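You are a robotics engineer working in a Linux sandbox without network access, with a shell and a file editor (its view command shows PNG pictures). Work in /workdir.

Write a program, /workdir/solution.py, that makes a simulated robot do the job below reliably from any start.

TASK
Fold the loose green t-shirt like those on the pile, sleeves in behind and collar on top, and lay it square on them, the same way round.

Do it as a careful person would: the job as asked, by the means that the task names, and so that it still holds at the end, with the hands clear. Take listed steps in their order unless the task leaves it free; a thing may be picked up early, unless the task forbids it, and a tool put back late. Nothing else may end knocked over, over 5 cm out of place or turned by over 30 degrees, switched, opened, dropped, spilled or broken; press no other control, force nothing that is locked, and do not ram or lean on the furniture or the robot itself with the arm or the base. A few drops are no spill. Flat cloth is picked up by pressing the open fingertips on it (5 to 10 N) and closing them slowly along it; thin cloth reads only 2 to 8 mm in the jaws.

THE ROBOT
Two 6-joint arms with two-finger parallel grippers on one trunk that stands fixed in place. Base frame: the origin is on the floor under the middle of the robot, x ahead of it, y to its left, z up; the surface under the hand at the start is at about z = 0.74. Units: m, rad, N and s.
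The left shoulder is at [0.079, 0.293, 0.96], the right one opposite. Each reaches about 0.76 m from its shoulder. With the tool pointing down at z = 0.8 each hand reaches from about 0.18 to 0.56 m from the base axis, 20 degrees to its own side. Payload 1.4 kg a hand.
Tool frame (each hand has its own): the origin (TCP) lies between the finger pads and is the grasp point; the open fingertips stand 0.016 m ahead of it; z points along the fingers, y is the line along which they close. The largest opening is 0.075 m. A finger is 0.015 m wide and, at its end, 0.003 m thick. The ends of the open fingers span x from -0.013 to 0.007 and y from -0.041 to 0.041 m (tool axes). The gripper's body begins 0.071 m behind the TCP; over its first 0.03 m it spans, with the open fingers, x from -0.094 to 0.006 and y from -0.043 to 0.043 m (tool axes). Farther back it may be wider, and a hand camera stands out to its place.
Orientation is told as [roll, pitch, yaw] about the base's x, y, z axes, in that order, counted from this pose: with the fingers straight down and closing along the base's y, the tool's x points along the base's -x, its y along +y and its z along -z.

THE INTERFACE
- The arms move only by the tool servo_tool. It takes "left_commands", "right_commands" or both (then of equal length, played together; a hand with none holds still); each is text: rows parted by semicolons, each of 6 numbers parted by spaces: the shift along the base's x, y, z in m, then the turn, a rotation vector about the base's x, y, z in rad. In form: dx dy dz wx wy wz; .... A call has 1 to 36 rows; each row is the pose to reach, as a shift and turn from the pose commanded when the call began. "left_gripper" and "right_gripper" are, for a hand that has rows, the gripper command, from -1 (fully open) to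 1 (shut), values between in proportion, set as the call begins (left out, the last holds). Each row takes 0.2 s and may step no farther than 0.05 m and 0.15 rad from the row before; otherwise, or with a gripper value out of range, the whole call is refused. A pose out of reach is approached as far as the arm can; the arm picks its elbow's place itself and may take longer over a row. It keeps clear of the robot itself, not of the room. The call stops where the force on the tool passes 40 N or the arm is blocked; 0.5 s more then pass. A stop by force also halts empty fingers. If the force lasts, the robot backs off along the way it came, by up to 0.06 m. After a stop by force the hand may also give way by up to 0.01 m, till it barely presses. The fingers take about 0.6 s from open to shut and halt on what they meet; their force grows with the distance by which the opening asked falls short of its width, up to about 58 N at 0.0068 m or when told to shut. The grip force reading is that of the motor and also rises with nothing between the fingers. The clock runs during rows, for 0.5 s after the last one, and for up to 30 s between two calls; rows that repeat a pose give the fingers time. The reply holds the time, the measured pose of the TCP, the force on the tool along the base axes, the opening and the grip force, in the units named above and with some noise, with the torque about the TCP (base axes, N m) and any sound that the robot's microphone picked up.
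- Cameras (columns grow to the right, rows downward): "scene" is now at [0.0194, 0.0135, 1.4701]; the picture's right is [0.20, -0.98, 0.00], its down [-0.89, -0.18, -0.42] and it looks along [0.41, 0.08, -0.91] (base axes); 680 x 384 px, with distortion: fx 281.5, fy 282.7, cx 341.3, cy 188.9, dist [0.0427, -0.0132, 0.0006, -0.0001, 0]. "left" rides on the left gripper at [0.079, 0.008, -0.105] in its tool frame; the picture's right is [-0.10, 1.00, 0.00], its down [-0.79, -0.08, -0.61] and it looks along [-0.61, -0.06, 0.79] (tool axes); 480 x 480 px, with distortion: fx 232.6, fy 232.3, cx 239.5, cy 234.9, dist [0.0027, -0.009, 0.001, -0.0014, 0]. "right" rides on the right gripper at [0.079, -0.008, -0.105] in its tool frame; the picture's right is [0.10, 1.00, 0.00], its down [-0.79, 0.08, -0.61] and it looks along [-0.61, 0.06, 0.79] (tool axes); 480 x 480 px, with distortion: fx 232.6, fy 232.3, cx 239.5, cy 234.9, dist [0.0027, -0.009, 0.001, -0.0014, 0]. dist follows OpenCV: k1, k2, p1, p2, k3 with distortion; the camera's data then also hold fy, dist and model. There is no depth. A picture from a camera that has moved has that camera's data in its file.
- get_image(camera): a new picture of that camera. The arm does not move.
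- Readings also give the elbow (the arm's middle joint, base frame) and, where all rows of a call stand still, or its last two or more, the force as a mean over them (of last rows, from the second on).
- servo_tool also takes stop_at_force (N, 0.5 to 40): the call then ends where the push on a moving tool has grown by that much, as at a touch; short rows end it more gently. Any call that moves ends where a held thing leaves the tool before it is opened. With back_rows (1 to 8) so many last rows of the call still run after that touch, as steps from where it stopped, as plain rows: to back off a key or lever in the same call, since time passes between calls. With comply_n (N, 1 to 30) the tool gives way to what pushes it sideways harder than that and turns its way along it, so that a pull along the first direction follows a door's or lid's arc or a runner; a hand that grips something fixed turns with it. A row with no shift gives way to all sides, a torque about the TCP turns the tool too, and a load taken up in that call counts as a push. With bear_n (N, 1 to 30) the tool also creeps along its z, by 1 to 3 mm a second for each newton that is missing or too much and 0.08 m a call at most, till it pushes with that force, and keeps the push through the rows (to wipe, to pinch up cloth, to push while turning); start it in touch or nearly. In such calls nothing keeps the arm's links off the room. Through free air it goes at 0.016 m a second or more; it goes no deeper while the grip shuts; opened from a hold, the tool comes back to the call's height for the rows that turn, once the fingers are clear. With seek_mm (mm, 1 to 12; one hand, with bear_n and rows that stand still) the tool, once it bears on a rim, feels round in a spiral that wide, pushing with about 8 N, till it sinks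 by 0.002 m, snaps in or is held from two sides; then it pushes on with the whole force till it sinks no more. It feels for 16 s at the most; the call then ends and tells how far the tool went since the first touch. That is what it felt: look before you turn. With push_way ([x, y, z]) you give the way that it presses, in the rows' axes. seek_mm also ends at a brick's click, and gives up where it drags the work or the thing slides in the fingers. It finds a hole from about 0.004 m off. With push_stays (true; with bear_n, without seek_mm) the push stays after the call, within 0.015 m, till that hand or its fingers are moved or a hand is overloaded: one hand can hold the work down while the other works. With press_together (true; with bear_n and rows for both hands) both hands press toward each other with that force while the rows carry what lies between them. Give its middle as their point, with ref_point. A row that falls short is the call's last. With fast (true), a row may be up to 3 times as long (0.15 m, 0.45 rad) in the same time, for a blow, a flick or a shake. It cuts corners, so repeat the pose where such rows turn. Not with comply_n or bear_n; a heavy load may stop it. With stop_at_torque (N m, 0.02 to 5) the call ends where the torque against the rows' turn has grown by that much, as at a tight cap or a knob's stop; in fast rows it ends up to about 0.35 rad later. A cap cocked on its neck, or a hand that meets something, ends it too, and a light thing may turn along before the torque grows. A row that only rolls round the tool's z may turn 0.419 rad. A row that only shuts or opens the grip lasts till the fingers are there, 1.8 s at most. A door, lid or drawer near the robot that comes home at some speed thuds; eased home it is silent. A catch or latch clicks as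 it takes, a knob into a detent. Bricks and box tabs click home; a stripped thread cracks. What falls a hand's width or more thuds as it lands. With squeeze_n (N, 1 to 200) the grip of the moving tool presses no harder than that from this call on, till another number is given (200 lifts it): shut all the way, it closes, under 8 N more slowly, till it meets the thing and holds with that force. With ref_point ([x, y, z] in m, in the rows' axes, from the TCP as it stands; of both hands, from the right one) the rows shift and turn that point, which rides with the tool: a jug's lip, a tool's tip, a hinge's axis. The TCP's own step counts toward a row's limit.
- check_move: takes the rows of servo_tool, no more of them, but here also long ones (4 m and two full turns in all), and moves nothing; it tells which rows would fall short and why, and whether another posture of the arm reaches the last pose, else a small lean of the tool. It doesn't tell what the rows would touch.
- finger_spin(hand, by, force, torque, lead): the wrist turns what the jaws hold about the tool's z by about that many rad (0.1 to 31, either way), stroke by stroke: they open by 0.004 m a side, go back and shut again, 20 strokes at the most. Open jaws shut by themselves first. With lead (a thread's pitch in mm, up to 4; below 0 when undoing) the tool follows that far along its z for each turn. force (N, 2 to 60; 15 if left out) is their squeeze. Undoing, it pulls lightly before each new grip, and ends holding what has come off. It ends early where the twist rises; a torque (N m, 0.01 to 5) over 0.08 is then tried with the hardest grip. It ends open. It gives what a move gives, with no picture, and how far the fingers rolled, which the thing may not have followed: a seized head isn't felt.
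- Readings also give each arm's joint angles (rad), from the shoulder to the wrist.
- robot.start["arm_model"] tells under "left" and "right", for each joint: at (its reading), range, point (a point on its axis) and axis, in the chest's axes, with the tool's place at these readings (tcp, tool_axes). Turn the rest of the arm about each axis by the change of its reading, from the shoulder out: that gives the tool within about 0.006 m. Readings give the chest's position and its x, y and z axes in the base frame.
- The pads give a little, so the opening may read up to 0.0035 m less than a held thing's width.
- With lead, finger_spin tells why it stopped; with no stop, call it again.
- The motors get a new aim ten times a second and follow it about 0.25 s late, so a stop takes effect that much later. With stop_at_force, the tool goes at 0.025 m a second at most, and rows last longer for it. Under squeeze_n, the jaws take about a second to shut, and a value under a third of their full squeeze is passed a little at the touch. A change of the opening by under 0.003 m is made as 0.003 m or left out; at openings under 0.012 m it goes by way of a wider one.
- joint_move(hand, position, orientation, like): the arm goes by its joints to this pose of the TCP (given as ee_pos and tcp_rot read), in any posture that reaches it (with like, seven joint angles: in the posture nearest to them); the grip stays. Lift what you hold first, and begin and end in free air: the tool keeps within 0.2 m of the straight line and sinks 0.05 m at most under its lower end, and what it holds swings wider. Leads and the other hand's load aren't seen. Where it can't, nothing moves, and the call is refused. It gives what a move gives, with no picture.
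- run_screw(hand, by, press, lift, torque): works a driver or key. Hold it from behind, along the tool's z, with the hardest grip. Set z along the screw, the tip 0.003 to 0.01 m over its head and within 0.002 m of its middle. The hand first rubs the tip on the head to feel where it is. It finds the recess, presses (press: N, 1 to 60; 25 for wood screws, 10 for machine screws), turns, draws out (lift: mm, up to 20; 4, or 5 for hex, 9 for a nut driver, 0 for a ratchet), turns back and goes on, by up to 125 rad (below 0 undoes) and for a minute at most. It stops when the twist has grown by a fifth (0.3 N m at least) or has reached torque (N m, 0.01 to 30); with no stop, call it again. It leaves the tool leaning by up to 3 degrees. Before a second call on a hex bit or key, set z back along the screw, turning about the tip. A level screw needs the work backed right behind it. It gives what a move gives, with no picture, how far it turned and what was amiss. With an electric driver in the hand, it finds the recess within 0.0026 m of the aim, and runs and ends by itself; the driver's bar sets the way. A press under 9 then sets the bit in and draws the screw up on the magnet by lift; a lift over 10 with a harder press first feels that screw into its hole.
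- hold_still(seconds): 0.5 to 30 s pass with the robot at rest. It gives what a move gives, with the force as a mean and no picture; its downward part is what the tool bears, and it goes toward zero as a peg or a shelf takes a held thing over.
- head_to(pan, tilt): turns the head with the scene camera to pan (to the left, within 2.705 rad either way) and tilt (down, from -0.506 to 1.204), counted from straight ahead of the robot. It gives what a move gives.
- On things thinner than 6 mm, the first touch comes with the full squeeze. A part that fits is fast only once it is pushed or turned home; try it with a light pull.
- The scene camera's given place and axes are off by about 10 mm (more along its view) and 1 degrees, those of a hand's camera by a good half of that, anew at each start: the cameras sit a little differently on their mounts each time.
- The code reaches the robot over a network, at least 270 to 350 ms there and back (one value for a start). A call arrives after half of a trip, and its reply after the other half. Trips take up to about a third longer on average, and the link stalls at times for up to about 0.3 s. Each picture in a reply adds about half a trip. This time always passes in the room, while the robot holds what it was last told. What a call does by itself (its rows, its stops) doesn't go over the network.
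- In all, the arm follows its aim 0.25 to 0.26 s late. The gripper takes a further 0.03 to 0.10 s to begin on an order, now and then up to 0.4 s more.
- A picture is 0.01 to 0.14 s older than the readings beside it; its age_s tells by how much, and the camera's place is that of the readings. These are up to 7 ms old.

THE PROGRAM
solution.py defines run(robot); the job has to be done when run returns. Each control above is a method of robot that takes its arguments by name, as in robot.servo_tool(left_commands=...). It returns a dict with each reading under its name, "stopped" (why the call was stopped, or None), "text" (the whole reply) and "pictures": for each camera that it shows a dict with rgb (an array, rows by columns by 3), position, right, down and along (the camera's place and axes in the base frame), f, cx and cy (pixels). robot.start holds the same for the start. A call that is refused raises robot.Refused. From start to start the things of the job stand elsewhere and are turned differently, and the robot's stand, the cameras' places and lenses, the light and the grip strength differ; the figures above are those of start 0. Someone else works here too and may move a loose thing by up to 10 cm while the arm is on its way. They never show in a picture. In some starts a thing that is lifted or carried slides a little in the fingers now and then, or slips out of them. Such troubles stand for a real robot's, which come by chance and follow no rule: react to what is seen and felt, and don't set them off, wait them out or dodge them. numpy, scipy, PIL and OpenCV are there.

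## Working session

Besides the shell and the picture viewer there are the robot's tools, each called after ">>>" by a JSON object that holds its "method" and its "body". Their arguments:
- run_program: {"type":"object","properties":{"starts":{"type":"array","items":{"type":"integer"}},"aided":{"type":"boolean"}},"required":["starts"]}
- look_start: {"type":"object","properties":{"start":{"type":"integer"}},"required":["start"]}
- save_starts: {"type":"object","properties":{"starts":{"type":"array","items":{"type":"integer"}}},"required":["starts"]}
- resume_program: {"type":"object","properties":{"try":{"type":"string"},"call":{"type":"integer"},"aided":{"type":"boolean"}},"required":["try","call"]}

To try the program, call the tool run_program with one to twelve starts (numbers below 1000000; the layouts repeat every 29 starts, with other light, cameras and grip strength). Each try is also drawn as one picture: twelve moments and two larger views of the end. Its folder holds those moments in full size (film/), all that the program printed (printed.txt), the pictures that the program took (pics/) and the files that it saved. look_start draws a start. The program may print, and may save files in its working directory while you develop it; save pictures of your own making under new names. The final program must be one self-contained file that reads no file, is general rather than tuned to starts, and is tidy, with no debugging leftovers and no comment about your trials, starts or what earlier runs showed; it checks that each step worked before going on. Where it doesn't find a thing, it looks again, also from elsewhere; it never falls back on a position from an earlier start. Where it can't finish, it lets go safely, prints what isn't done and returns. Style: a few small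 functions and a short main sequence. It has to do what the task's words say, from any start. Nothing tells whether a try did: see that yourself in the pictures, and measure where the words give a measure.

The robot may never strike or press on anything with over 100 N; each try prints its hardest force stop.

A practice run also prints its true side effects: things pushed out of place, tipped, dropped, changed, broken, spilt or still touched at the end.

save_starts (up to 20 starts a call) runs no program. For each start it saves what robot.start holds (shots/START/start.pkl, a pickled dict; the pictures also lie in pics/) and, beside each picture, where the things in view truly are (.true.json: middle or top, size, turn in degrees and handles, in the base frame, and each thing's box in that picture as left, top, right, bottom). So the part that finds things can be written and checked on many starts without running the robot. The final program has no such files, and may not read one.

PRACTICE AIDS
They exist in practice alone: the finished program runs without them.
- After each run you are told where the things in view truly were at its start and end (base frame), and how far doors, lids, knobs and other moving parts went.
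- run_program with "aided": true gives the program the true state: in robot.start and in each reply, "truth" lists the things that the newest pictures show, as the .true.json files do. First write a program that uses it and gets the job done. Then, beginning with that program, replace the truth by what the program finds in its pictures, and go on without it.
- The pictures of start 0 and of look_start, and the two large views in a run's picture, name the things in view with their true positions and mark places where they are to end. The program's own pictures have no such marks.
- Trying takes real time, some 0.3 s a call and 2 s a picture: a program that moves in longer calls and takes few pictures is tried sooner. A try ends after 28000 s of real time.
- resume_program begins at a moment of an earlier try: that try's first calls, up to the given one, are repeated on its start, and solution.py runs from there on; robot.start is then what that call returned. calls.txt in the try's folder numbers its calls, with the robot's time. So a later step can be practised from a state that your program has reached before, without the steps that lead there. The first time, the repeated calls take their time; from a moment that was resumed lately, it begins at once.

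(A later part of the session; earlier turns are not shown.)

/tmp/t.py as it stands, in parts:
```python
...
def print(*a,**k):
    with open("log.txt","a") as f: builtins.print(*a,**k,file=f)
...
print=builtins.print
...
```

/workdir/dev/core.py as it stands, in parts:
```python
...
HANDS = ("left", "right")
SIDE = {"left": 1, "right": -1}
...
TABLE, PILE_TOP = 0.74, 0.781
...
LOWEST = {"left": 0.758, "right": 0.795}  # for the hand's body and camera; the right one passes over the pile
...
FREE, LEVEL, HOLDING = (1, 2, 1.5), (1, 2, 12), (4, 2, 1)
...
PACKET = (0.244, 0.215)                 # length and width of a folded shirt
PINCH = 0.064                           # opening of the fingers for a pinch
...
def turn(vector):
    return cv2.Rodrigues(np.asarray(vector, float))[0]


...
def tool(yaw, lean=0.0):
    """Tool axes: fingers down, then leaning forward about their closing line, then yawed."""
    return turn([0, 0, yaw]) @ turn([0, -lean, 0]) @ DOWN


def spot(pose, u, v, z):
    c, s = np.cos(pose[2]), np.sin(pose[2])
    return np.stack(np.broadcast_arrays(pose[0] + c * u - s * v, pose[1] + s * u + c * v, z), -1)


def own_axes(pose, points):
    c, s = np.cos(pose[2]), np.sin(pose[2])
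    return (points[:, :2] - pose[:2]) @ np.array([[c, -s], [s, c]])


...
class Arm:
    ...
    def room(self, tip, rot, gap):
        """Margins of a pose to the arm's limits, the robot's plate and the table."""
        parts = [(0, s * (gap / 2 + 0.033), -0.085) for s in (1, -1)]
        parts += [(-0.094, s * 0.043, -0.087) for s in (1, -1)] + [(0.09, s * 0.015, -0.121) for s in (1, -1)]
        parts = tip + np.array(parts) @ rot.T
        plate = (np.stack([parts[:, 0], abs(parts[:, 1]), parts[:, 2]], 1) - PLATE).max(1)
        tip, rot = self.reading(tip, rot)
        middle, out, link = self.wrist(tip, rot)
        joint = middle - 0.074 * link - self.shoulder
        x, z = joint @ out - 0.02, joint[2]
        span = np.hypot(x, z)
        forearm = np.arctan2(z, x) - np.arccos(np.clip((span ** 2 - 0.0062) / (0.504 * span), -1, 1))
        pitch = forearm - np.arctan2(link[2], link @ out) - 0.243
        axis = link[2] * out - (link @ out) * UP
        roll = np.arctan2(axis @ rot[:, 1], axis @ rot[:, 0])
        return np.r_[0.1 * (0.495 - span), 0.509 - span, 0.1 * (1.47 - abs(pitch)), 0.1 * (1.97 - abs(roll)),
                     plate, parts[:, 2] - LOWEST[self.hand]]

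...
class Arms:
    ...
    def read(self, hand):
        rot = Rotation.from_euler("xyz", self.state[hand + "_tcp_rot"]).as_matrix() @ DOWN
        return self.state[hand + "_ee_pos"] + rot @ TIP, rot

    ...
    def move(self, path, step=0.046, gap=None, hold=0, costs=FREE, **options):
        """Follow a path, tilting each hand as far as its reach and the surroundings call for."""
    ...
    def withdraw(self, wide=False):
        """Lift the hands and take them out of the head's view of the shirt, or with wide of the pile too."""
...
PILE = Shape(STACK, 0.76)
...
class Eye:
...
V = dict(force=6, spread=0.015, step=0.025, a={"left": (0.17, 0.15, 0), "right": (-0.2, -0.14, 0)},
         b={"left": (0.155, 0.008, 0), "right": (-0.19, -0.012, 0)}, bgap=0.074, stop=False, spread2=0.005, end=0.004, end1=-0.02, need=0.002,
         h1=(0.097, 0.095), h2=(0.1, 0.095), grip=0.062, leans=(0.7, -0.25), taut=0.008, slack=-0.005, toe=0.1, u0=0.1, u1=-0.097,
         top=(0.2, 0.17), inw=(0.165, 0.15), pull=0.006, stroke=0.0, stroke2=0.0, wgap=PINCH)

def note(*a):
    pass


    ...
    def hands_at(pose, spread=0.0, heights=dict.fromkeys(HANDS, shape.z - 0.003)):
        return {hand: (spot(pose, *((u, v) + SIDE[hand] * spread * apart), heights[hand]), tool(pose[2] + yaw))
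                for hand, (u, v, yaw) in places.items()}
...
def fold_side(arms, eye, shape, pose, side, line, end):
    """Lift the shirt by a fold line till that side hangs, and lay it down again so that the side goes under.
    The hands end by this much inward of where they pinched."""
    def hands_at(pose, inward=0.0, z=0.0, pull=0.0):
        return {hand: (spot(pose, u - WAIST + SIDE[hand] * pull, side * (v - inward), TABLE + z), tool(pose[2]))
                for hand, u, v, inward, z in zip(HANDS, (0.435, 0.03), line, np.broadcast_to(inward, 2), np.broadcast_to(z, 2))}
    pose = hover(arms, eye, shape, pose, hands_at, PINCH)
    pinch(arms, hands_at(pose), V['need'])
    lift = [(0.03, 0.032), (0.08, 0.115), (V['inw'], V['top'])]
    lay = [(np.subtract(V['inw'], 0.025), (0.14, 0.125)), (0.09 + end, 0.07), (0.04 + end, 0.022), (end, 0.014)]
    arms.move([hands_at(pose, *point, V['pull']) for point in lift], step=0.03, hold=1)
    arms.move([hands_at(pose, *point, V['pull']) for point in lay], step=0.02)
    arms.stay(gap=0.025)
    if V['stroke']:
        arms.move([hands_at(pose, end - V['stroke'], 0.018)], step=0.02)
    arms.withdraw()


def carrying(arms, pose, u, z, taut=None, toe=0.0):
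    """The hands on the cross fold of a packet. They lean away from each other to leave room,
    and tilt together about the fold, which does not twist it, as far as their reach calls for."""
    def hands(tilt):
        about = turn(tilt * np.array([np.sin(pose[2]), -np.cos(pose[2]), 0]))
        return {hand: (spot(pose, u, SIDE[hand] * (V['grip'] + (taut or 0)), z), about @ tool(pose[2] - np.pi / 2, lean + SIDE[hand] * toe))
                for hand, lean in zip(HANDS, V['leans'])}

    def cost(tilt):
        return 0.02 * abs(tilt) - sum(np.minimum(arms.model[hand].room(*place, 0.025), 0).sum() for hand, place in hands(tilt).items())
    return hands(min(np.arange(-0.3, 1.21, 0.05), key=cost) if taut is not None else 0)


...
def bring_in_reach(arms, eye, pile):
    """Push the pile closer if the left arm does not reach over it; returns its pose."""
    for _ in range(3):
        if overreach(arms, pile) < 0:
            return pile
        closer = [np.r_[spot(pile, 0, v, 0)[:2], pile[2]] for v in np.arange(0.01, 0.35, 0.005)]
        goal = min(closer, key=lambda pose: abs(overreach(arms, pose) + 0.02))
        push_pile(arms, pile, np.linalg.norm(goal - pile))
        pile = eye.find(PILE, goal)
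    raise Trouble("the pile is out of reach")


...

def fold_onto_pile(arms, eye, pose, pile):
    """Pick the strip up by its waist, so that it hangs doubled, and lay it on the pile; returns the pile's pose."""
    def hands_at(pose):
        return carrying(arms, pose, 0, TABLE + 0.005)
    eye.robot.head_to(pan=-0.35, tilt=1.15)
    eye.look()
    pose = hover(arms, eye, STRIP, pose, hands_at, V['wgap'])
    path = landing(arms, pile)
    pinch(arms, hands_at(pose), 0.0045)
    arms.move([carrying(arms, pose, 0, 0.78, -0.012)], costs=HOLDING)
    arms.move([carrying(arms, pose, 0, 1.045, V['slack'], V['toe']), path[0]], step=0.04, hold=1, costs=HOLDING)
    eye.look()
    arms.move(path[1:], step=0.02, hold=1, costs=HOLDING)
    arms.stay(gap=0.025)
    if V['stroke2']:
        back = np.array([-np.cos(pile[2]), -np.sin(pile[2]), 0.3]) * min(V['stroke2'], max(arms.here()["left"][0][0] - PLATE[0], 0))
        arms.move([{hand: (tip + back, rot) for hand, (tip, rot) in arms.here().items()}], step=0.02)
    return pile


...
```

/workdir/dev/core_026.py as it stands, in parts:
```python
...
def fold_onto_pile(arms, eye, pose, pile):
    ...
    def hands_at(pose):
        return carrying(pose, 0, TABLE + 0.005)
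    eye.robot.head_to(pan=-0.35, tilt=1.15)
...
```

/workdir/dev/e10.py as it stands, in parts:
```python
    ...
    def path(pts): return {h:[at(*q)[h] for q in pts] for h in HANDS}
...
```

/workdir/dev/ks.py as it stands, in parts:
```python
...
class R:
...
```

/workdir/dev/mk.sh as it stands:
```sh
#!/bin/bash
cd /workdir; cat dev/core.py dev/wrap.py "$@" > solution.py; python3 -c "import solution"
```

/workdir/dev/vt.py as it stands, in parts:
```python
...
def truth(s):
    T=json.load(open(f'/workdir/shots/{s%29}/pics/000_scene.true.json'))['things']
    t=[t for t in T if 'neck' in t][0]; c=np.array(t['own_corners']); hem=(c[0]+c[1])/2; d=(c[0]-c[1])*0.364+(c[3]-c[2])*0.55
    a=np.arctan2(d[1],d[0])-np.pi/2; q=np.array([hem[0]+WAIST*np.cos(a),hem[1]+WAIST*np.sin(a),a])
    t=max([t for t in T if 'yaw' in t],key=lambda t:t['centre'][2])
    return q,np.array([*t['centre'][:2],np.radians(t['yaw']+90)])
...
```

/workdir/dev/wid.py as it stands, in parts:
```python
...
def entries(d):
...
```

View /workdir/runs/028_start0/film.png

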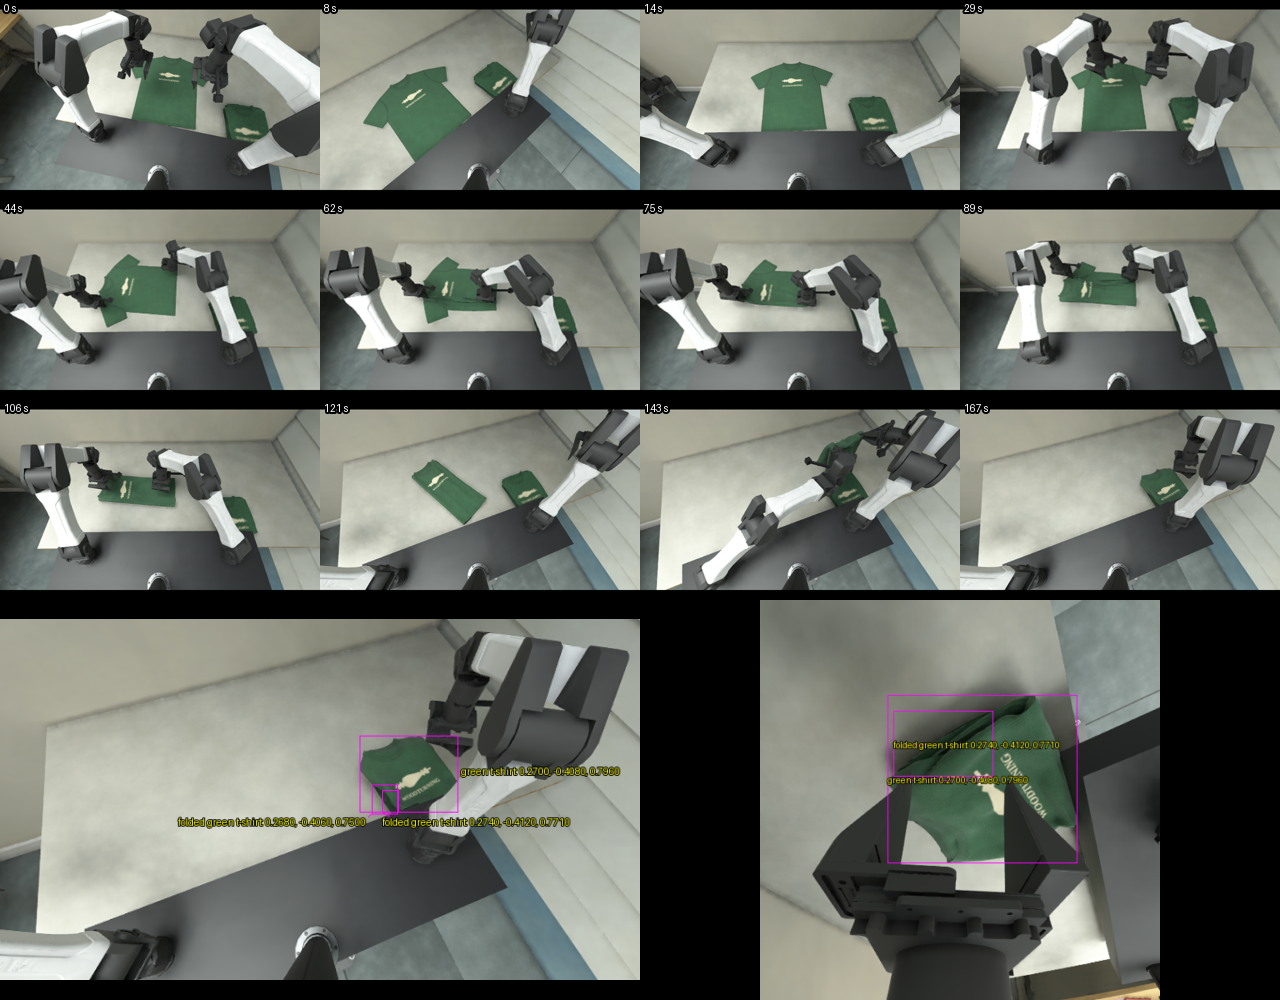

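```bash
cd /workdir; for s in 6 19 15 23 27 5 16 0 18 13 28 9; do echo == $s; grep -E "slide" runs/028_start$s/log.txt | grep servo | head -5 | tail -3| cut -c1-250; grep -m2 "fit \['FLAT'\]" runs/028_start$s/log.txt | tail -1;  grep "fit \['FLAT'\]" runs/028_start$s/log.txt | sed -n 3p; done; tail -5 runs/028_start6/log.txt | cut -c1-300
```

```text
== 6
22 servo slide/press t=38.4  | l n4 [0.605 0.221 0.753] e[-1  1  1] w[0 0 0] F[0.7, 0.1, 1.2] gap 0.0028 | r n4 [ 0.312 -0.156  0.755] e[0 0 0] w[0 0 0] F[0.8, 0.7, 0.5] gap 0.0012
23 servo slide/press/stay t=40.5  | l n6 [0.605 0.22  0.743] e[  0   0 -10] w[0 0 0] F[1.9, 0.0, 10.8] gap 0.0018 | r n6 [ 0.312 -0.157  0.744] e[  0   0 -11] w[0 0 0] F[1.5, -0.4, 11.5] gap 0.0012
24 servo slide t=45.4  | l n19 [0.336 0.326 0.741] e[15 -3 -3] w[-2 -3  0] F[4.0, 0.8, 5.7] gap 0.0018 | r n19 [ 0.574 -0.116  0.733] e[-37 -26   5] w[-6  9 -4] F[-10.4, -5.8, 20.6] gap 0.0016
   fit ['FLAT'] [0.4718 0.0359] 12.5 seen 1.0
== 19
23 servo slide/press/stay t=38.6  | l n6 [0.608 0.217 0.751] e[  0   0 -14] w[0 0 0] F[3.6, -0.5, 8.7] gap 0.0011 | r n6 [ 0.246 -0.088  0.744] e[ 0  1 -7] w[0 0 0] F[0.4, 0.2, 7.4] gap 0.0022
24 servo slide t=43.7  | l n21 [0.338 0.33  0.744] e[21 -3 -3] w[-2 -5  0] F[3.7, 0.8, 10.2] gap 0.0006 | r n21 [ 0.613 -0.082  0.743] e[ 3 -2  2] w[0 0 0] F[1.8, 0.5, 8.9] gap 0.0022
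47 servo slide/hover t=105.2  | l n18 [0.497 0.271 0.784] e[3 0 5] w[0 0 0] F[0.2, -1.2, 1.7] gap 0.0748 | r n18 [ 0.402 -0.063  0.776] e[-3  0  1] w[0 0 0] F[-2.9, -1.4, -0.2] gap 0.0745
   fit ['FLAT'] [0.4413 0.0647] 2.4 seen 1.0
   fit ['FLAT'] [0.4705 0.0922] 71.1 seen 0.63
== 15
23 servo slide/press/stay t=40.8  | l n6 [0.647 0.239 0.746] e[ 1  0 -9] w[0 0 0] F[-4.0, -0.8, 5.5] gap 0.0015 | r n6 [ 0.297 -0.066  0.745] e[  0   0 -11] w[0 0 0] F[1.1, 1.0, 4.6] gap 0.0019
24 servo slide t=46.0  | l n21 [0.333 0.338 0.74 ] e[14 -2 -4] w[-2 -4  0] F[3.3, 0.5, 6.8] gap 0.0012 | r n21 [ 0.601 -0.06   0.758] e[-2 -2  4] w[ 0  0 -1] F[-3.7, -1.2, 0.5] gap 0.0019
47 servo slide/hover t=112.2  | l n14 [0.458 0.3   0.777] e[ 1 -1  2] w[0 0 0] F[0.6, 0.6, 1.4] gap 0.0741 | r n14 [ 0.412 -0.026  0.781] e[-1  0  2] w[0 0 0] F[-1.0, -1.3, 0.0] gap 0.0744
   fit ['FLAT'] [0.4904 0.0745] 5.2 seen 1.0
   fit ['FLAT'] [0.4688 0.1448] 82.5 seen 1.0
== 23
23 servo slide/press/stay t=38.5  | l n6 [0.659 0.239 0.732] e[ 6 -1 -6] w[ 0 -2  0] F[-1.7, 0.6, 5.6] gap 0.0016 | r n6 [ 0.315 -0.096  0.742] e[  0   0 -11] w[0 0 0] F[-0.4, 0.4, 5.0] gap 0.0013
24 servo slide t=43.7  | l n20 [0.331 0.322 0.74 ] e[ 7  0 -5] w[-2 -3  0] F[2.2, 3.0, 16.1] gap 0.0013 | r n20 [ 0.605 -0.079  0.747] e[ 1 -3  2] w[-1  0 -1] F[-3.4, -1.2, 9.1] gap 0.0013
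47 servo slide/hover t=104.3  | l n12 [0.469 0.289 0.778] e[0 0 3] w[0 0 0] F[-0.2, -0.2, 1.1] gap 0.0744 | r n12 [ 0.429 -0.048  0.778] e[-3  0  3] w[0 0 0] F[0.3, 0.6, 1.7] gap 0.0741
   fit ['FLAT'] [0.501  0.0645] 7.2 seen 1.0
   fit ['FLAT'] [0.4734 0.1343] 83.7 seen 1.0
== 27
23 servo slide/press/stay t=39.8  | l n6 [0.604 0.261 0.738] e[ 0  0 -7] w[0 0 0] F[-4.0, 0.7, 8.6] gap 0.0011 | r n6 [ 0.264 -0.067  0.741] e[  0   0 -10] w[0 0 0] F[2.4, 0.9, 10.3] gap 0.0015
24 servo slide t=44.8  | l n20 [0.332 0.318 0.737] e[15 -3 -6] w[-2 -4  0] F[2.5, -0.4, 6.9] gap 0.0011 | r n20 [ 0.611 -0.078  0.745] e[ 1 -1  3] w[0 0 0] F[-5.0, -1.6, 6.1] gap 0.0019
47 servo slide/hover t=109.3  | l n12 [0.468 0.288 0.774] e[0 0 2] w[ 0  0 -1] F[-0.2, -0.5, 0.7] gap 0.0745 | r n12 [ 0.458 -0.05   0.778] e[0 1 3] w[0 0 0] F[-0.1, 0.6, 0.6] gap 0.0747
   fit ['FLAT'] [0.4501 0.0911] 6.1 seen 1.0
   fit ['FLAT'] [0.4848 0.1355] 85.2 seen 1.0
== 5
23 servo slide/press/stay t=39.7  | l n6 [0.741 0.293 0.747] e[ 6  0 -6] w[ 0 -2  0] F[-2.0, 0.0, 5.8] gap 0.0018 | r n6 [0.308 0.08  0.745] e[ -1  -1 -11] w[0 0 0] F[1.8, 1.1, 10.0] gap 0.0012
24 servo slide t=45.4  | l n24 [0.338 0.334 0.744] e[ 9 -1 -5] w[-3 -4  0] F[3.3, 2.3, 7.7] gap 0.0016 | r n24 [ 0.603 -0.076  0.75 ] e[-1 -2  2] w[-1  0 -1] F[-4.6, -0.8, 8.6] gap 0.0012
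47 servo slide/hover t=104.8  | l n12 [0.457 0.304 0.78 ] e[0 2 3] w[ 0  0 -1] F[-1.1, -0.3, 1.4] gap 0.0748 | r n12 [ 0.42  -0.039  0.781] e[ 0 -1  4] w[0 0 0] F[-0.6, 0.3, 0.7] gap 0.0744
   fit ['FLAT'] [0.5415 0.1725] -9.7 seen 1.0
   fit ['FLAT'] [0.4661 0.139 ] 84.2 seen 1.0
== 16
23 servo slide/press/stay t=39.5  | l n6 [0.642 0.271 0.738] e[ 1  0 -8] w[0 0 0] F[-2.6, -0.7, 6.7] gap 0.0015 | r n6 [ 0.309 -0.07   0.742] e[ -1  -1 -10] w[0 0 0] F[-0.2, -1.5, 9.0] gap 0.0021
24 servo slide t=44.1  | l n18 [0.341 0.326 0.741] e[14 -3 -3] w[-2 -4  0] F[3.9, 1.1, 7.0] gap 0.0012 | r n18 [ 0.608 -0.077  0.744] e[0 1 3] w[ 0  0 -1] F[-0.9, 0.8, 6.3] gap 0.0021
47 servo slide/hover t=101.8  | l n12 [0.471 0.295 0.779] e[1 0 4] w[ 0  0 -1] F[1.1, 0.0, 1.3] gap 0.0747 | r n12 [ 0.439 -0.052  0.779] e[ 0 -1  4] w[ 0  0 -1] F[-1.2, 0.0, 2.0] gap 0.0747
   fit ['FLAT'] [0.4922 0.0974] 7.9 seen 1.0
   fit ['FLAT'] [0.4772 0.1363] 85.0 seen 1.0
== 0
23 servo slide/press/stay t=38.8  | l n6 [0.604 0.2   0.743] e[ 1  0 -8] w[0 0 0] F[-3.6, 0.6, 7.9] gap 0.0022 | r n6 [ 0.25  -0.12   0.746] e[  0   0 -10] w[0 0 0] F[0.8, -0.2, 11.0] gap 0.0011
24 servo slide t=44.2  | l n22 [0.338 0.325 0.739] e[17 -4 -3] w[-2 -4  0] F[3.2, 0.2, 8.0] gap 0.0019 | r n22 [ 0.611 -0.087  0.735] e[2 0 3] w[0 0 0] F[-4.9, -1.5, 7.6] gap 0.0011
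47 servo slide/hover t=105.6  | l n12 [0.464 0.292 0.779] e[-1  0  4] w[ 0  0 -1] F[0.2, -0.6, 0.7] gap 0.0744 | r n12 [ 0.453 -0.068  0.777] e[-1 -1  2] w[0 0 0] F[-1.7, -0.6, 1.1] gap 0.0747
   fit ['FLAT'] [0.4395 0.0409] 2.8 seen 1.0
   fit ['FLAT'] [0.4808 0.1302] 85.0 seen 1.0
== 18
23 servo slide/press/stay t=39.4  | l n6 [0.61  0.203 0.742] e[ 0  0 -6] w[0 0 0] F[-3.3, 0.0, 8.1] gap 0.0014 | r n6 [ 0.245 -0.101  0.744] e[-1  0 -9] w[0 0 0] F[0.5, -1.0, 9.0] gap 0.0016
24 servo slide t=44.8  | l n22 [0.339 0.325 0.741] e[17 -3 -3] w[-2 -4  0] F[3.0, 0.6, 8.5] gap 0.0012 | r n22 [ 0.607 -0.082  0.743] e[ 1 -1  3] w[0 0 0] F[-6.1, -1.3, 6.5] gap 0.0016
47 servo slide/hover t=105.9  | l n12 [0.467 0.296 0.776] e[-1  0  1] w[0 0 0] F[-0.7, 0.6, 1.7] gap 0.0748 | r n12 [ 0.441 -0.052  0.777] e[-2  0  2] w[0 0 0] F[0.7, 0.0, 0.2] gap 0.0748
   fit ['FLAT'] [0.4443 0.0472] 1.5 seen 1.0
   fit ['FLAT'] [0.4806 0.1341] 84.2 seen 1.0
== 13
23 servo slide/press/stay t=38.1  | l n6 [0.597 0.128 0.749] e[ 0 -1 -9] w[0 0 0] F[-5.0, 0.6, 6.6] gap 0.0019 | r n6 [ 0.299 -0.232  0.742] e[  0   0 -10] w[0 0 0] F[1.2, -0.1, 13.0] gap 0.0024
24 servo slide t=43.4  | l n22 [0.338 0.33  0.745] e[16 -4 -2] w[-3 -4  0] F[3.1, -0.9, 9.9] gap 0.0017 | r n22 [ 0.61  -0.09   0.736] e[ 3 -1  4] w[ 0 -1 -1] F[-0.9, 0.6, 7.5] gap 0.002
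47 servo slide/hover t=105.7  | l n16 [0.474 0.291 0.782] e[-1 -2  1] w[0 0 0] F[-2.1, -0.8, 0.0] gap 0.075 | r n16 [ 0.461 -0.067  0.778] e[0 0 2] w[0 0 0] F[-4.5, -2.5, 0.0] gap 0.0745
   fit ['FLAT'] [ 0.4641 -0.0489] 12.3 seen 1.0
   fit ['FLAT'] [0.4873 0.1299] 84.2 seen 0.97
== 28
23 servo slide/press/stay t=39.1  | l n6 [0.6   0.222 0.745] e[ -1   0 -10] w[0 0 0] F[2.4, -0.4, 9.1] gap 0.0023 | r n6 [ 0.243 -0.078  0.743] e[ -1   0 -12] w[0 0 0] F[-1.2, -1.5, 6.1] gap 0.0017
24 servo slide t=44.0  | l n20 [0.341 0.332 0.743] e[19 -1 -1] w[-1 -5  0] F[3.4, 0.7, 10.1] gap 0.002 | r n20 [ 0.6   -0.076  0.751] e[-2 -2  2] w[-1  0 -1] F[1.4, 2.0, 7.2] gap 0.002
47 servo slide/hover t=104.0  | l n12 [0.457 0.307 0.781] e[-1 -1  3] w[ 0 -1 -1] F[0.9, -0.1, 0.2] gap 0.0749 | r n12 [ 0.419 -0.028  0.78 ] e[0 0 3] w[ 0  0 -1] F[-0.7, -0.9, 1.6] gap 0.0747
   fit ['FLAT'] [0.4418 0.0625] 3.9 seen 1.0
   fit ['FLAT'] [0.473  0.1398] 83.2 seen 1.0
== 9
23 servo slide/press/stay t=38.9  | l n6 [0.603 0.236 0.739] e[ 0  0 -6] w[0 0 0] F[-3.8, 0.2, 8.3] gap 0.0016 | r n6 [ 0.263 -0.086  0.744] e[-1  0 -9] w[0 0 0] F[-0.8, -0.1, 5.4] gap 0.0022
24 servo slide t=43.9  | l n20 [0.338 0.326 0.74 ] e[15 -2 -4] w[-2 -4  0] F[3.0, 0.2, 6.3] gap 0.0012 | r n20 [ 0.605 -0.076  0.75 ] e[ 2 -2  3] w[ 0  0 -1] F[0.7, 1.5, 9.4] gap 0.0022
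47 servo slide/hover t=104.1  | l n12 [0.469 0.298 0.778] e[ 3 -1  4] w[ 0  0 -1] F[-0.2, -0.1, 0.7] gap 0.0744 | r n12 [ 0.433 -0.039  0.779] e[-1  1  3] w[0 0 0] F[-1.1, -0.1, 1.2] gap 0.0745
   fit ['FLAT'] [0.4501 0.0668] 6.3 seen 1.0
   fit ['FLAT'] [0.4801 0.1372] 84.2 seen 1.0
   truth {'centre': [0.486, 0.037, 0.742], 'top_z': 0.748, 'own_corners': [[0.193, 0.158, 0.742], [0.272, -0.198, 0.743], [0.669, -0.203, 0.743], [0.55, 0.332, 0.743]], 'lies_open': 1.0, 'neck': [0.704, 0.086, 0.742]}
   pile [0.365, -0.396, 30.0]
22 servo slide/press t=38.4  | l n4 [0.605 0.221 0.753] e[-1  1  1] w[0 0 0] F[0.7, 0.1, 1.2] gap 0.0028 | r n4 [ 0.312 -0.156  0.755] e[0 0 0] w[0 0 0] F[0.8, 0.7, 0.5] gap 0.0012
23 servo slide/press/stay t=40.5  | l n6 [0.605 0.22  0.743] e[  0   0 -10] w[0 0 0] F[1.9, 0.0, 10.8] gap 0.0018 | r n6 [ 0.312 -0.157  0.744] e[  0   0 -11] w[0 0 0] F[1.5, -0.4, 11.5] gap 0.0012
24 servo slide t=45.4  | l n19 [0.336 0.326 0.741] e[15 -3 -3] w[-2 -3  0] F[4.0, 0.8, 5.7] gap 0.0018 | r n19 [ 0.574 -0.116  0.733] e[-37 -26   5] w[-6  9 -4] F[-10.4, -5.8, 20.6] gap 0.0016
```

View /workdir/runs/028_start6/film.png

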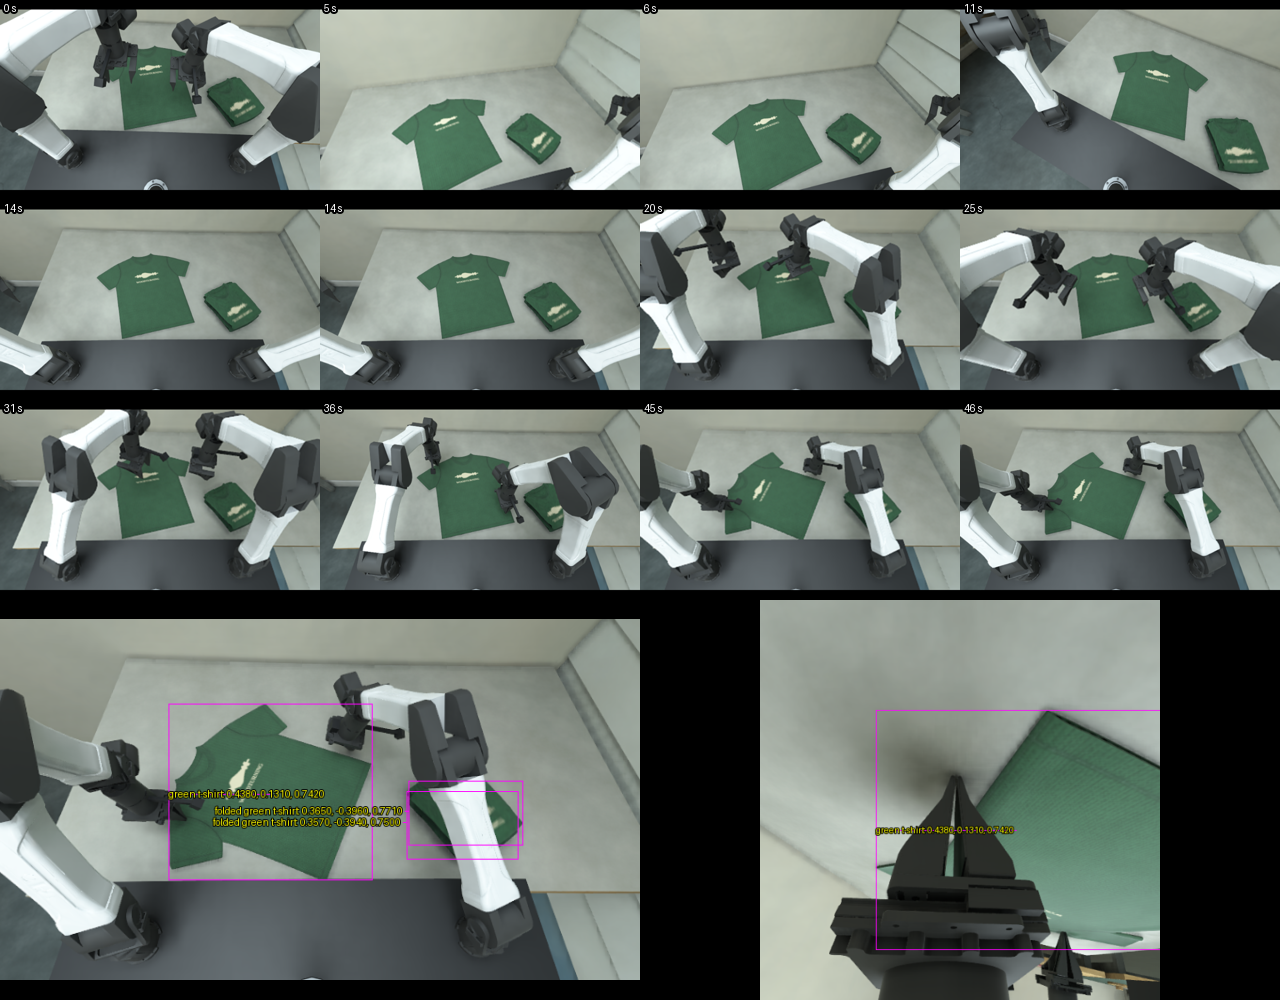

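```bash
cd /workdir; python3 - <<'E'
import sys; sys.path.insert(0,'dev')
import wid,cv2,numpy as np
T=[]
for s in (19,13):
    E=wid.entries(f'runs/028_start{s}')
    for x in E[5:8]:
        print(s,x['file'],x['where'],x['fits'],x['truth'] and x['truth']['own_corners'])
        T.append(cv2.imread(x['file'])[40:330,120:560])
cv2.imwrite('dev/m.png',np.vstack([np.hstack(T[:3]),np.hstack(T[3:])]))
E
```

```text
19 runs/028_start19/pics/026_scene.png slide/hover/moved [] [[0.189, 0.238, 0.742], [0.204, -0.127, 0.743], [0.594, -0.203, 0.743], [0.571, 0.346, 0.743]]
19 runs/028_start19/pics/032_scene.png find [('FLAT', array([0.4705   , 0.0922   , 1.2409291]), 0.63)] [[0.278, -0.091, 0.742], [0.64, -0.127, 0.742], [0.773, 0.138, 0.742], [0.256, 0.312, 0.742]]
19 runs/028_start19/pics/034_scene.png fold_side/hover/moved [] [[0.278, -0.091, 0.742], [0.64, -0.127, 0.742], [0.773, 0.138, 0.742], [0.256, 0.312, 0.742]]
13 runs/028_start13/pics/025_scene.png slide/hover/moved [] [[0.182, 0.076, 0.742], [0.26, -0.281, 0.743], [0.657, -0.288, 0.743], [0.54, 0.248, 0.743]]
13 runs/028_start13/pics/031_scene.png find [('FLAT', array([0.4873    , 0.1299    , 1.46956723]), 0.97)] [[0.284, -0.09, 0.742], [0.642, -0.134, 0.742], [0.761, 0.232, 0.742], [0.229, 0.29, 0.742]]
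13 runs/028_start13/pics/033_scene.png fold_side/hover/moved [] [[0.284, -0.09, 0.742], [0.642, -0.134, 0.742], [0.761, 0.232, 0.742], [0.229, 0.29, 0.742]]
```

View /workdir/dev/m.png

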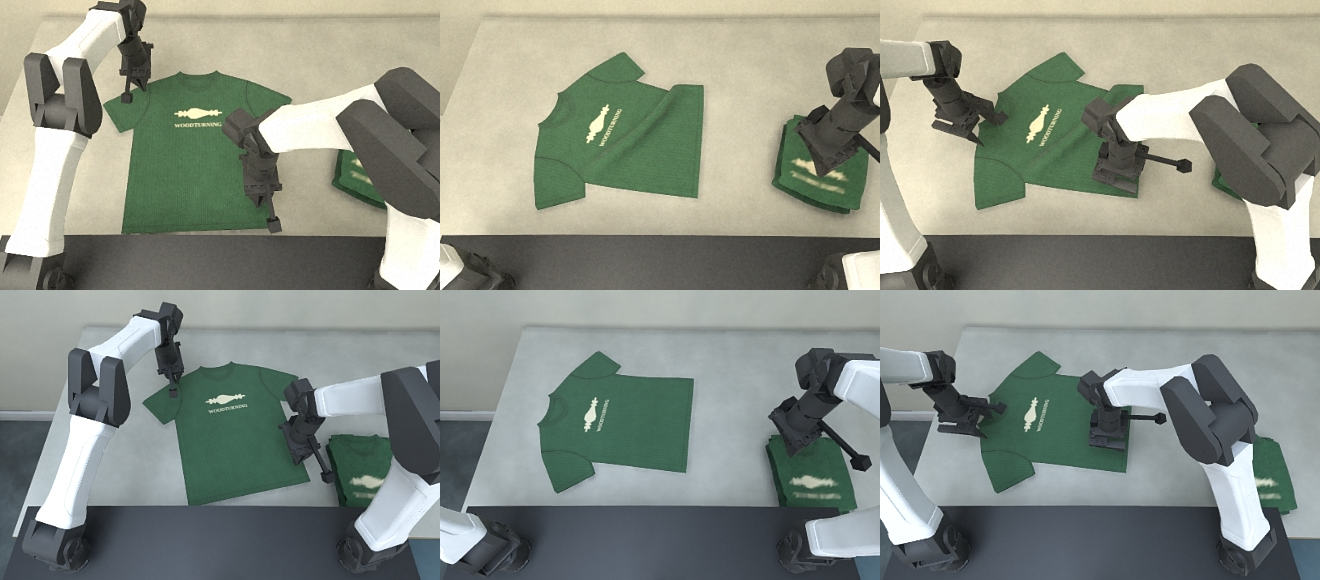

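>>> {"method": "save_starts", "body": {"starts": [35,64,48,77]}}

```text
shots/35: start.pkl, pics/000_scene.true.json, pics/000_right.true.json, pics/000_left.true.json
shots/64: start.pkl, pics/000_scene.true.json, pics/000_right.true.json, pics/000_left.true.json
shots/48: start.pkl, pics/000_scene.true.json, pics/000_right.true.json, pics/000_left.true.json
shots/77: start.pkl, pics/000_scene.true.json, pics/000_right.true.json, pics/000_left.true.json
```

```bash
cd /workdir; python3 - <<'E'
import re
s=open('dev/core.py').read()
a=s.index('def carrying('); b=s.index('def fold_onto_pile(')
new='''def carrying(pose, u, z, taut=0.0, toe=0.0, tilt=0.0):
    """The hands on the cross fold of a packet. They lean away from each other to leave room,
    and may tilt together about the fold, which does not twist it."""
    about = turn(tilt * np.array([np.sin(pose[2]), -np.cos(pose[2]), 0]))
    return {hand: (spot(pose, u, SIDE[hand] * (V['grip'] + taut), z), about @ tool(pose[2] - np.pi / 2, lean + SIDE[hand] * toe))
            for hand, lean in zip(HANDS, V['leans'])}


def shortfall(arms, places):
    return -sum(np.minimum(arms.model[hand].room(*place, 0.025), 0).sum() for hand, place in places.items())


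def easiest(arms, *where):
    """The carrying hands, tilted as far as their reach calls for."""
    tilt = min(np.arange(-0.3, 1.21, 0.1), key=lambda t: 0.02 * abs(t) + shortfall(arms, carrying(*where, t)))
    return carrying(*where, tilt)


def landing(arms, pile):
    """The path that lays the hanging packet on the pile, from the far edge toward the near one."""
    start, end = V['u0'], V['u1']
    descent = [(start, 0.26), (start, 0.22), (start - 0.02, 0.19), (start - 0.06, 0.145), (start - 0.105, 0.1), (end + 0.03, 0.05), (end, 0.035), (end, 0.022)]
    ease = [0, 0, 0, 0, 0.3, 0.8, 1, 1]
    return [easiest(arms, pile, u, PILE_TOP + z, V['slack'] + k * (V['taut'] - V['slack']), (1 - k) * V['toe']) for (u, z), k in zip(descent, ease)]


def steered(pile, goal):
    """The push toward a goal that the pile will follow: how far it goes along its own u and v, and its turn."""
    du, dv = own_axes(np.r_[pile[:2], (pile[2] + goal[2]) / 2], goal[None])[0]
    return np.clip([du, dv, goal[2] - pile[2]], *np.outer([-1, 1], [V['slant'], 1, V['curve']]) * abs(dv))


def pushed(pile, push):
    return np.r_[spot(pile + [0, 0, push[2] / 2], *push[:2], 0)[:2], pile[2] + push[2]]


def push_pile(arms, pile, goal):
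    """Push the pile sideways by its lowest shirt, with both fingertips of the right hand."""
    push = steered(pile, goal)
    way = np.sign(push[1])
    v = 0.006 - way * (PACKET[1] / 2 + 0.007)
    u = np.clip((V['c'] ** 2 * push[2] + v * push[0]) / push[1], -0.055, 0.055) - 0.004    # in line with the table's drag
    out = spot(pile, u, v, 0) - arms.model["right"].shoulder
    facing = -1 if pile[2] > np.arctan2(out[1], out[0]) else 1

    def at(k, clear, z):
        pose = pushed(pile, k * push)
        return {"right": (spot(pose, u, v - way * clear, TABLE + z), tool(pose[2] + facing * np.pi / 2, facing * way * 0.22))}
    note("push", pile.round(3), push.round(3), "to", pushed(pile, push).round(3), "u", round(u, 3), facing)
    arms.move([at(0, 0.035, 0.16), at(0, 0.035, 0.04)], gap=0.074, costs=LEVEL)
    arms.move([at(0, 0.035, 0.011)] + [at(k, 0, 0.011) for k in np.linspace(0, 1, 5)], step=0.012, costs=LEVEL)
    arms.move([at(1, 0.035, 0.015), at(1, 0.035, 0.16)], costs=LEVEL)
    arms.withdraw(wide=True)


def within_reach(arms, pile):
    """The nearest pose to which the pile can be pushed so that both arms reach over all of it."""
    best = np.clip(pile, [0.34, -1, -0.15], [0.42, 1, 0.1])
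    poses = [pushed(pile, steered(pile, best + [0, y, 0])) for y in np.arange(0.04, -0.23 - pile[1], 0.02)]
    return min(poses, key=lambda pose: strain(arms, pose) + 0.1 * pose[1], default=pile)


def strain(arms, pile):
    return max(shortfall(arms, places) for places in landing(arms, pile))


'''
s=s[:a]+new+s[b:]
s=s.replace("plate, parts[:, 2] - LOWEST[self.hand]]","plate, parts[:, 2] - LOWEST[self.hand], np.hypot(*(middle - self.shoulder * [1, -1, 1])[:2]) - 0.18]")
s=s.replace("stroke=0.0, stroke2=0.0, wgap=PINCH)","wgap=PINCH, slant=0.4, curve=3.0, c=0.11)")
s=s.replace('''    if V['stroke']:
        arms.move([hands_at(pose, end - V['stroke'], 0.018)], step=0.02)
''','')
a=s.index("    if V['stroke2']:"); b=s.index("    return pile\n",a); s=s[:a]+s[b:]
s=s.replace("carrying(arms, pose, 0, TABLE + 0.005)","carrying(pose, 0, TABLE + 0.005)").replace("carrying(arms, pose, 0, 0.78, -0.012)","easiest(arms, pose, 0, 0.78, -0.012, 0)").replace("carrying(arms, pose, 0, 1.045,","easiest(arms, pose, 0, 1.045,")
open('dev/core.py','w').write(s)
E
cat > dev/plan.py <<'E'
import sys,time; sys.path.insert(0,'/workdir/dev')
from core import *
import ks,vt
f=lambda p:'%.3f %.3f %3.0f'%(p[0],p[1],np.degrees(p[2]))
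for n in range(29):
    r=ks.R(n); pile=vt.truth(n)[1]; t=time.time(); g=within_reach(r,pile)
    print(n,f(pile),'strain %3.0f'%(strain(r,pile)*1000),'->',f(g),'strain %3.0f'%(strain(r,g)*1000),steered(pile,g).round(2),'left edge %.3f near %.3f'%(PILE.at(g)[:,1].max(),PILE.at(g)[:,0].min()),'home near %.3f'%PILE.at(pile)[:,0].min(),round(time.time()-t,1))
E
python3 dev/plan.py
```

```text
0 0.274 -0.411   4 strain  66 -> 0.299 -0.334   4 strain   1 [0.03 0.08 0.  ] left edge -0.220 near 0.170 home near 0.145 0.7
1 0.444 -0.317  -4 strain   1 -> 0.431 -0.278  -4 strain   1 [-0.02  0.04  0.  ] left edge -0.168 near 0.303 home near 0.315 0.3
2 0.428 -0.303  13 strain   2 -> 0.420 -0.263   6 strain   1 [-0.    0.04 -0.12] left edge -0.147 near 0.292 home near 0.297 0.3
3 0.418 -0.345   1 strain   9 -> 0.418 -0.305   1 strain   1 [0.   0.04 0.  ] left edge -0.195 near 0.289 home near 0.289 0.4
4 0.427 -0.472  21 strain 149 -> 0.420 -0.332   6 strain   2 [ 0.03  0.14 -0.27] left edge -0.216 near 0.292 home near 0.287 0.9
5 0.416 -0.337  13 strain   2 -> 0.416 -0.297   6 strain   2 [ 0.01  0.04 -0.12] left edge -0.180 near 0.288 home near 0.285 0.4
6 0.365 -0.396  30 strain  58 -> 0.357 -0.336  20 strain   1 [ 0.02  0.06 -0.17] left edge -0.208 near 0.218 home near 0.218 0.6
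7 0.423 -0.335  13 strain   2 -> 0.420 -0.295   6 strain   1 [ 0.    0.04 -0.12] left edge -0.178 near 0.292 home near 0.292 0.4
8 0.398 -0.412  30 strain  79 -> 0.390 -0.352  20 strain   3 [ 0.02  0.06 -0.17] left edge -0.224 near 0.251 home near 0.251 0.7
9 0.316 -0.299  -5 strain   2 -> 0.336 -0.259  -5 strain   1 [0.02 0.04 0.  ] left edge -0.147 near 0.208 home near 0.188 0.3
10 0.402 -0.302   6 strain   1 -> 0.402 -0.262   6 strain   1 [ 0.    0.04 -0.  ] left edge -0.146 near 0.274 home near 0.274 0.3
11 0.328 -0.374  34 strain 137 -> 0.322 -0.257  15 strain   3 [ 0.04  0.11 -0.33] left edge -0.132 near 0.188 home near 0.179 0.5
12 0.464 -0.288 -17 strain   6 -> 0.460 -0.257 -12 strain   2 [-0.01  0.03  0.09] left edge -0.134 near 0.327 home near 0.327 0.2
13 0.288 -0.448   0 strain  65 -> 0.312 -0.388   0 strain   2 [0.02 0.06 0.  ] left edge -0.279 near 0.183 home near 0.159 0.8
14 0.360 -0.545 -11 strain 173 -> 0.360 -0.365  -9 strain   1 [-0.03  0.18  0.04] left edge -0.248 near 0.229 home near 0.227 1.1
15 0.395 -0.311 -17 strain   1 -> 0.396 -0.271 -10 strain   2 [-0.01  0.04  0.12] left edge -0.151 near 0.264 home near 0.258 0.3
16 0.424 -0.391  -9 strain  58 -> 0.420 -0.311  -9 strain   1 [-0.02  0.08  0.01] left edge -0.194 near 0.289 home near 0.293 0.6
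17 0.400 -0.306  -7 strain   1 -> 0.400 -0.266  -7 strain   1 [-0.    0.04  0.  ] left edge -0.151 near 0.271 home near 0.271 0.3
18 0.295 -0.428  22 strain 180 -> 0.307 -0.336   7 strain   2 [ 0.03  0.09 -0.26] left edge -0.218 near 0.179 home near 0.154 0.7
19 0.378 -0.414 -21 strain  63 -> 0.379 -0.354 -11 strain   1 [-0.02  0.06  0.17] left edge -0.233 near 0.247 home near 0.239 0.7
20 0.472 -0.345  -4 strain  42 -> 0.453 -0.287  -4 strain   1 [-0.02  0.06  0.  ] left edge -0.178 near 0.325 home near 0.343 0.4
21 0.309 -0.290   9 strain   1 -> 0.319 -0.253   6 strain   1 [ 0.01  0.04 -0.06] left edge -0.137 near 0.190 home near 0.182 0.2
22 0.355 -0.370  10 strain   1 -> 0.355 -0.330   6 strain   1 [ 0.01  0.04 -0.07] left edge -0.214 near 0.227 home near 0.228 0.5
23 0.460 -0.434  10 strain 114 -> 0.420 -0.334   6 strain   3 [-0.03  0.1  -0.07] left edge -0.218 near 0.292 home near 0.333 0.7
24 0.411 -0.358  -1 strain  10 -> 0.411 -0.318  -1 strain   1 [-0.    0.04  0.  ] left edge -0.210 near 0.282 home near 0.282 0.5
25 0.317 -0.401  -5 strain  12 -> 0.337 -0.361  -5 strain   2 [0.02 0.04 0.  ] left edge -0.250 near 0.209 home near 0.189 0.6
26 0.311 -0.365  19 strain  59 -> 0.318 -0.309  10 strain   1 [ 0.02  0.05 -0.16] left edge -0.188 near 0.191 home near 0.173 0.4
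27 0.358 -0.348 -12 strain   4 -> 0.358 -0.308  -9 strain   1 [-0.01  0.04  0.06] left edge -0.191 near 0.227 home near 0.225 0.5
28 0.405 -0.430  21 strain  86 -> 0.404 -0.350   8 strain   1 [ 0.02  0.08 -0.23] left edge -0.232 near 0.276 home near 0.265 0.5
```

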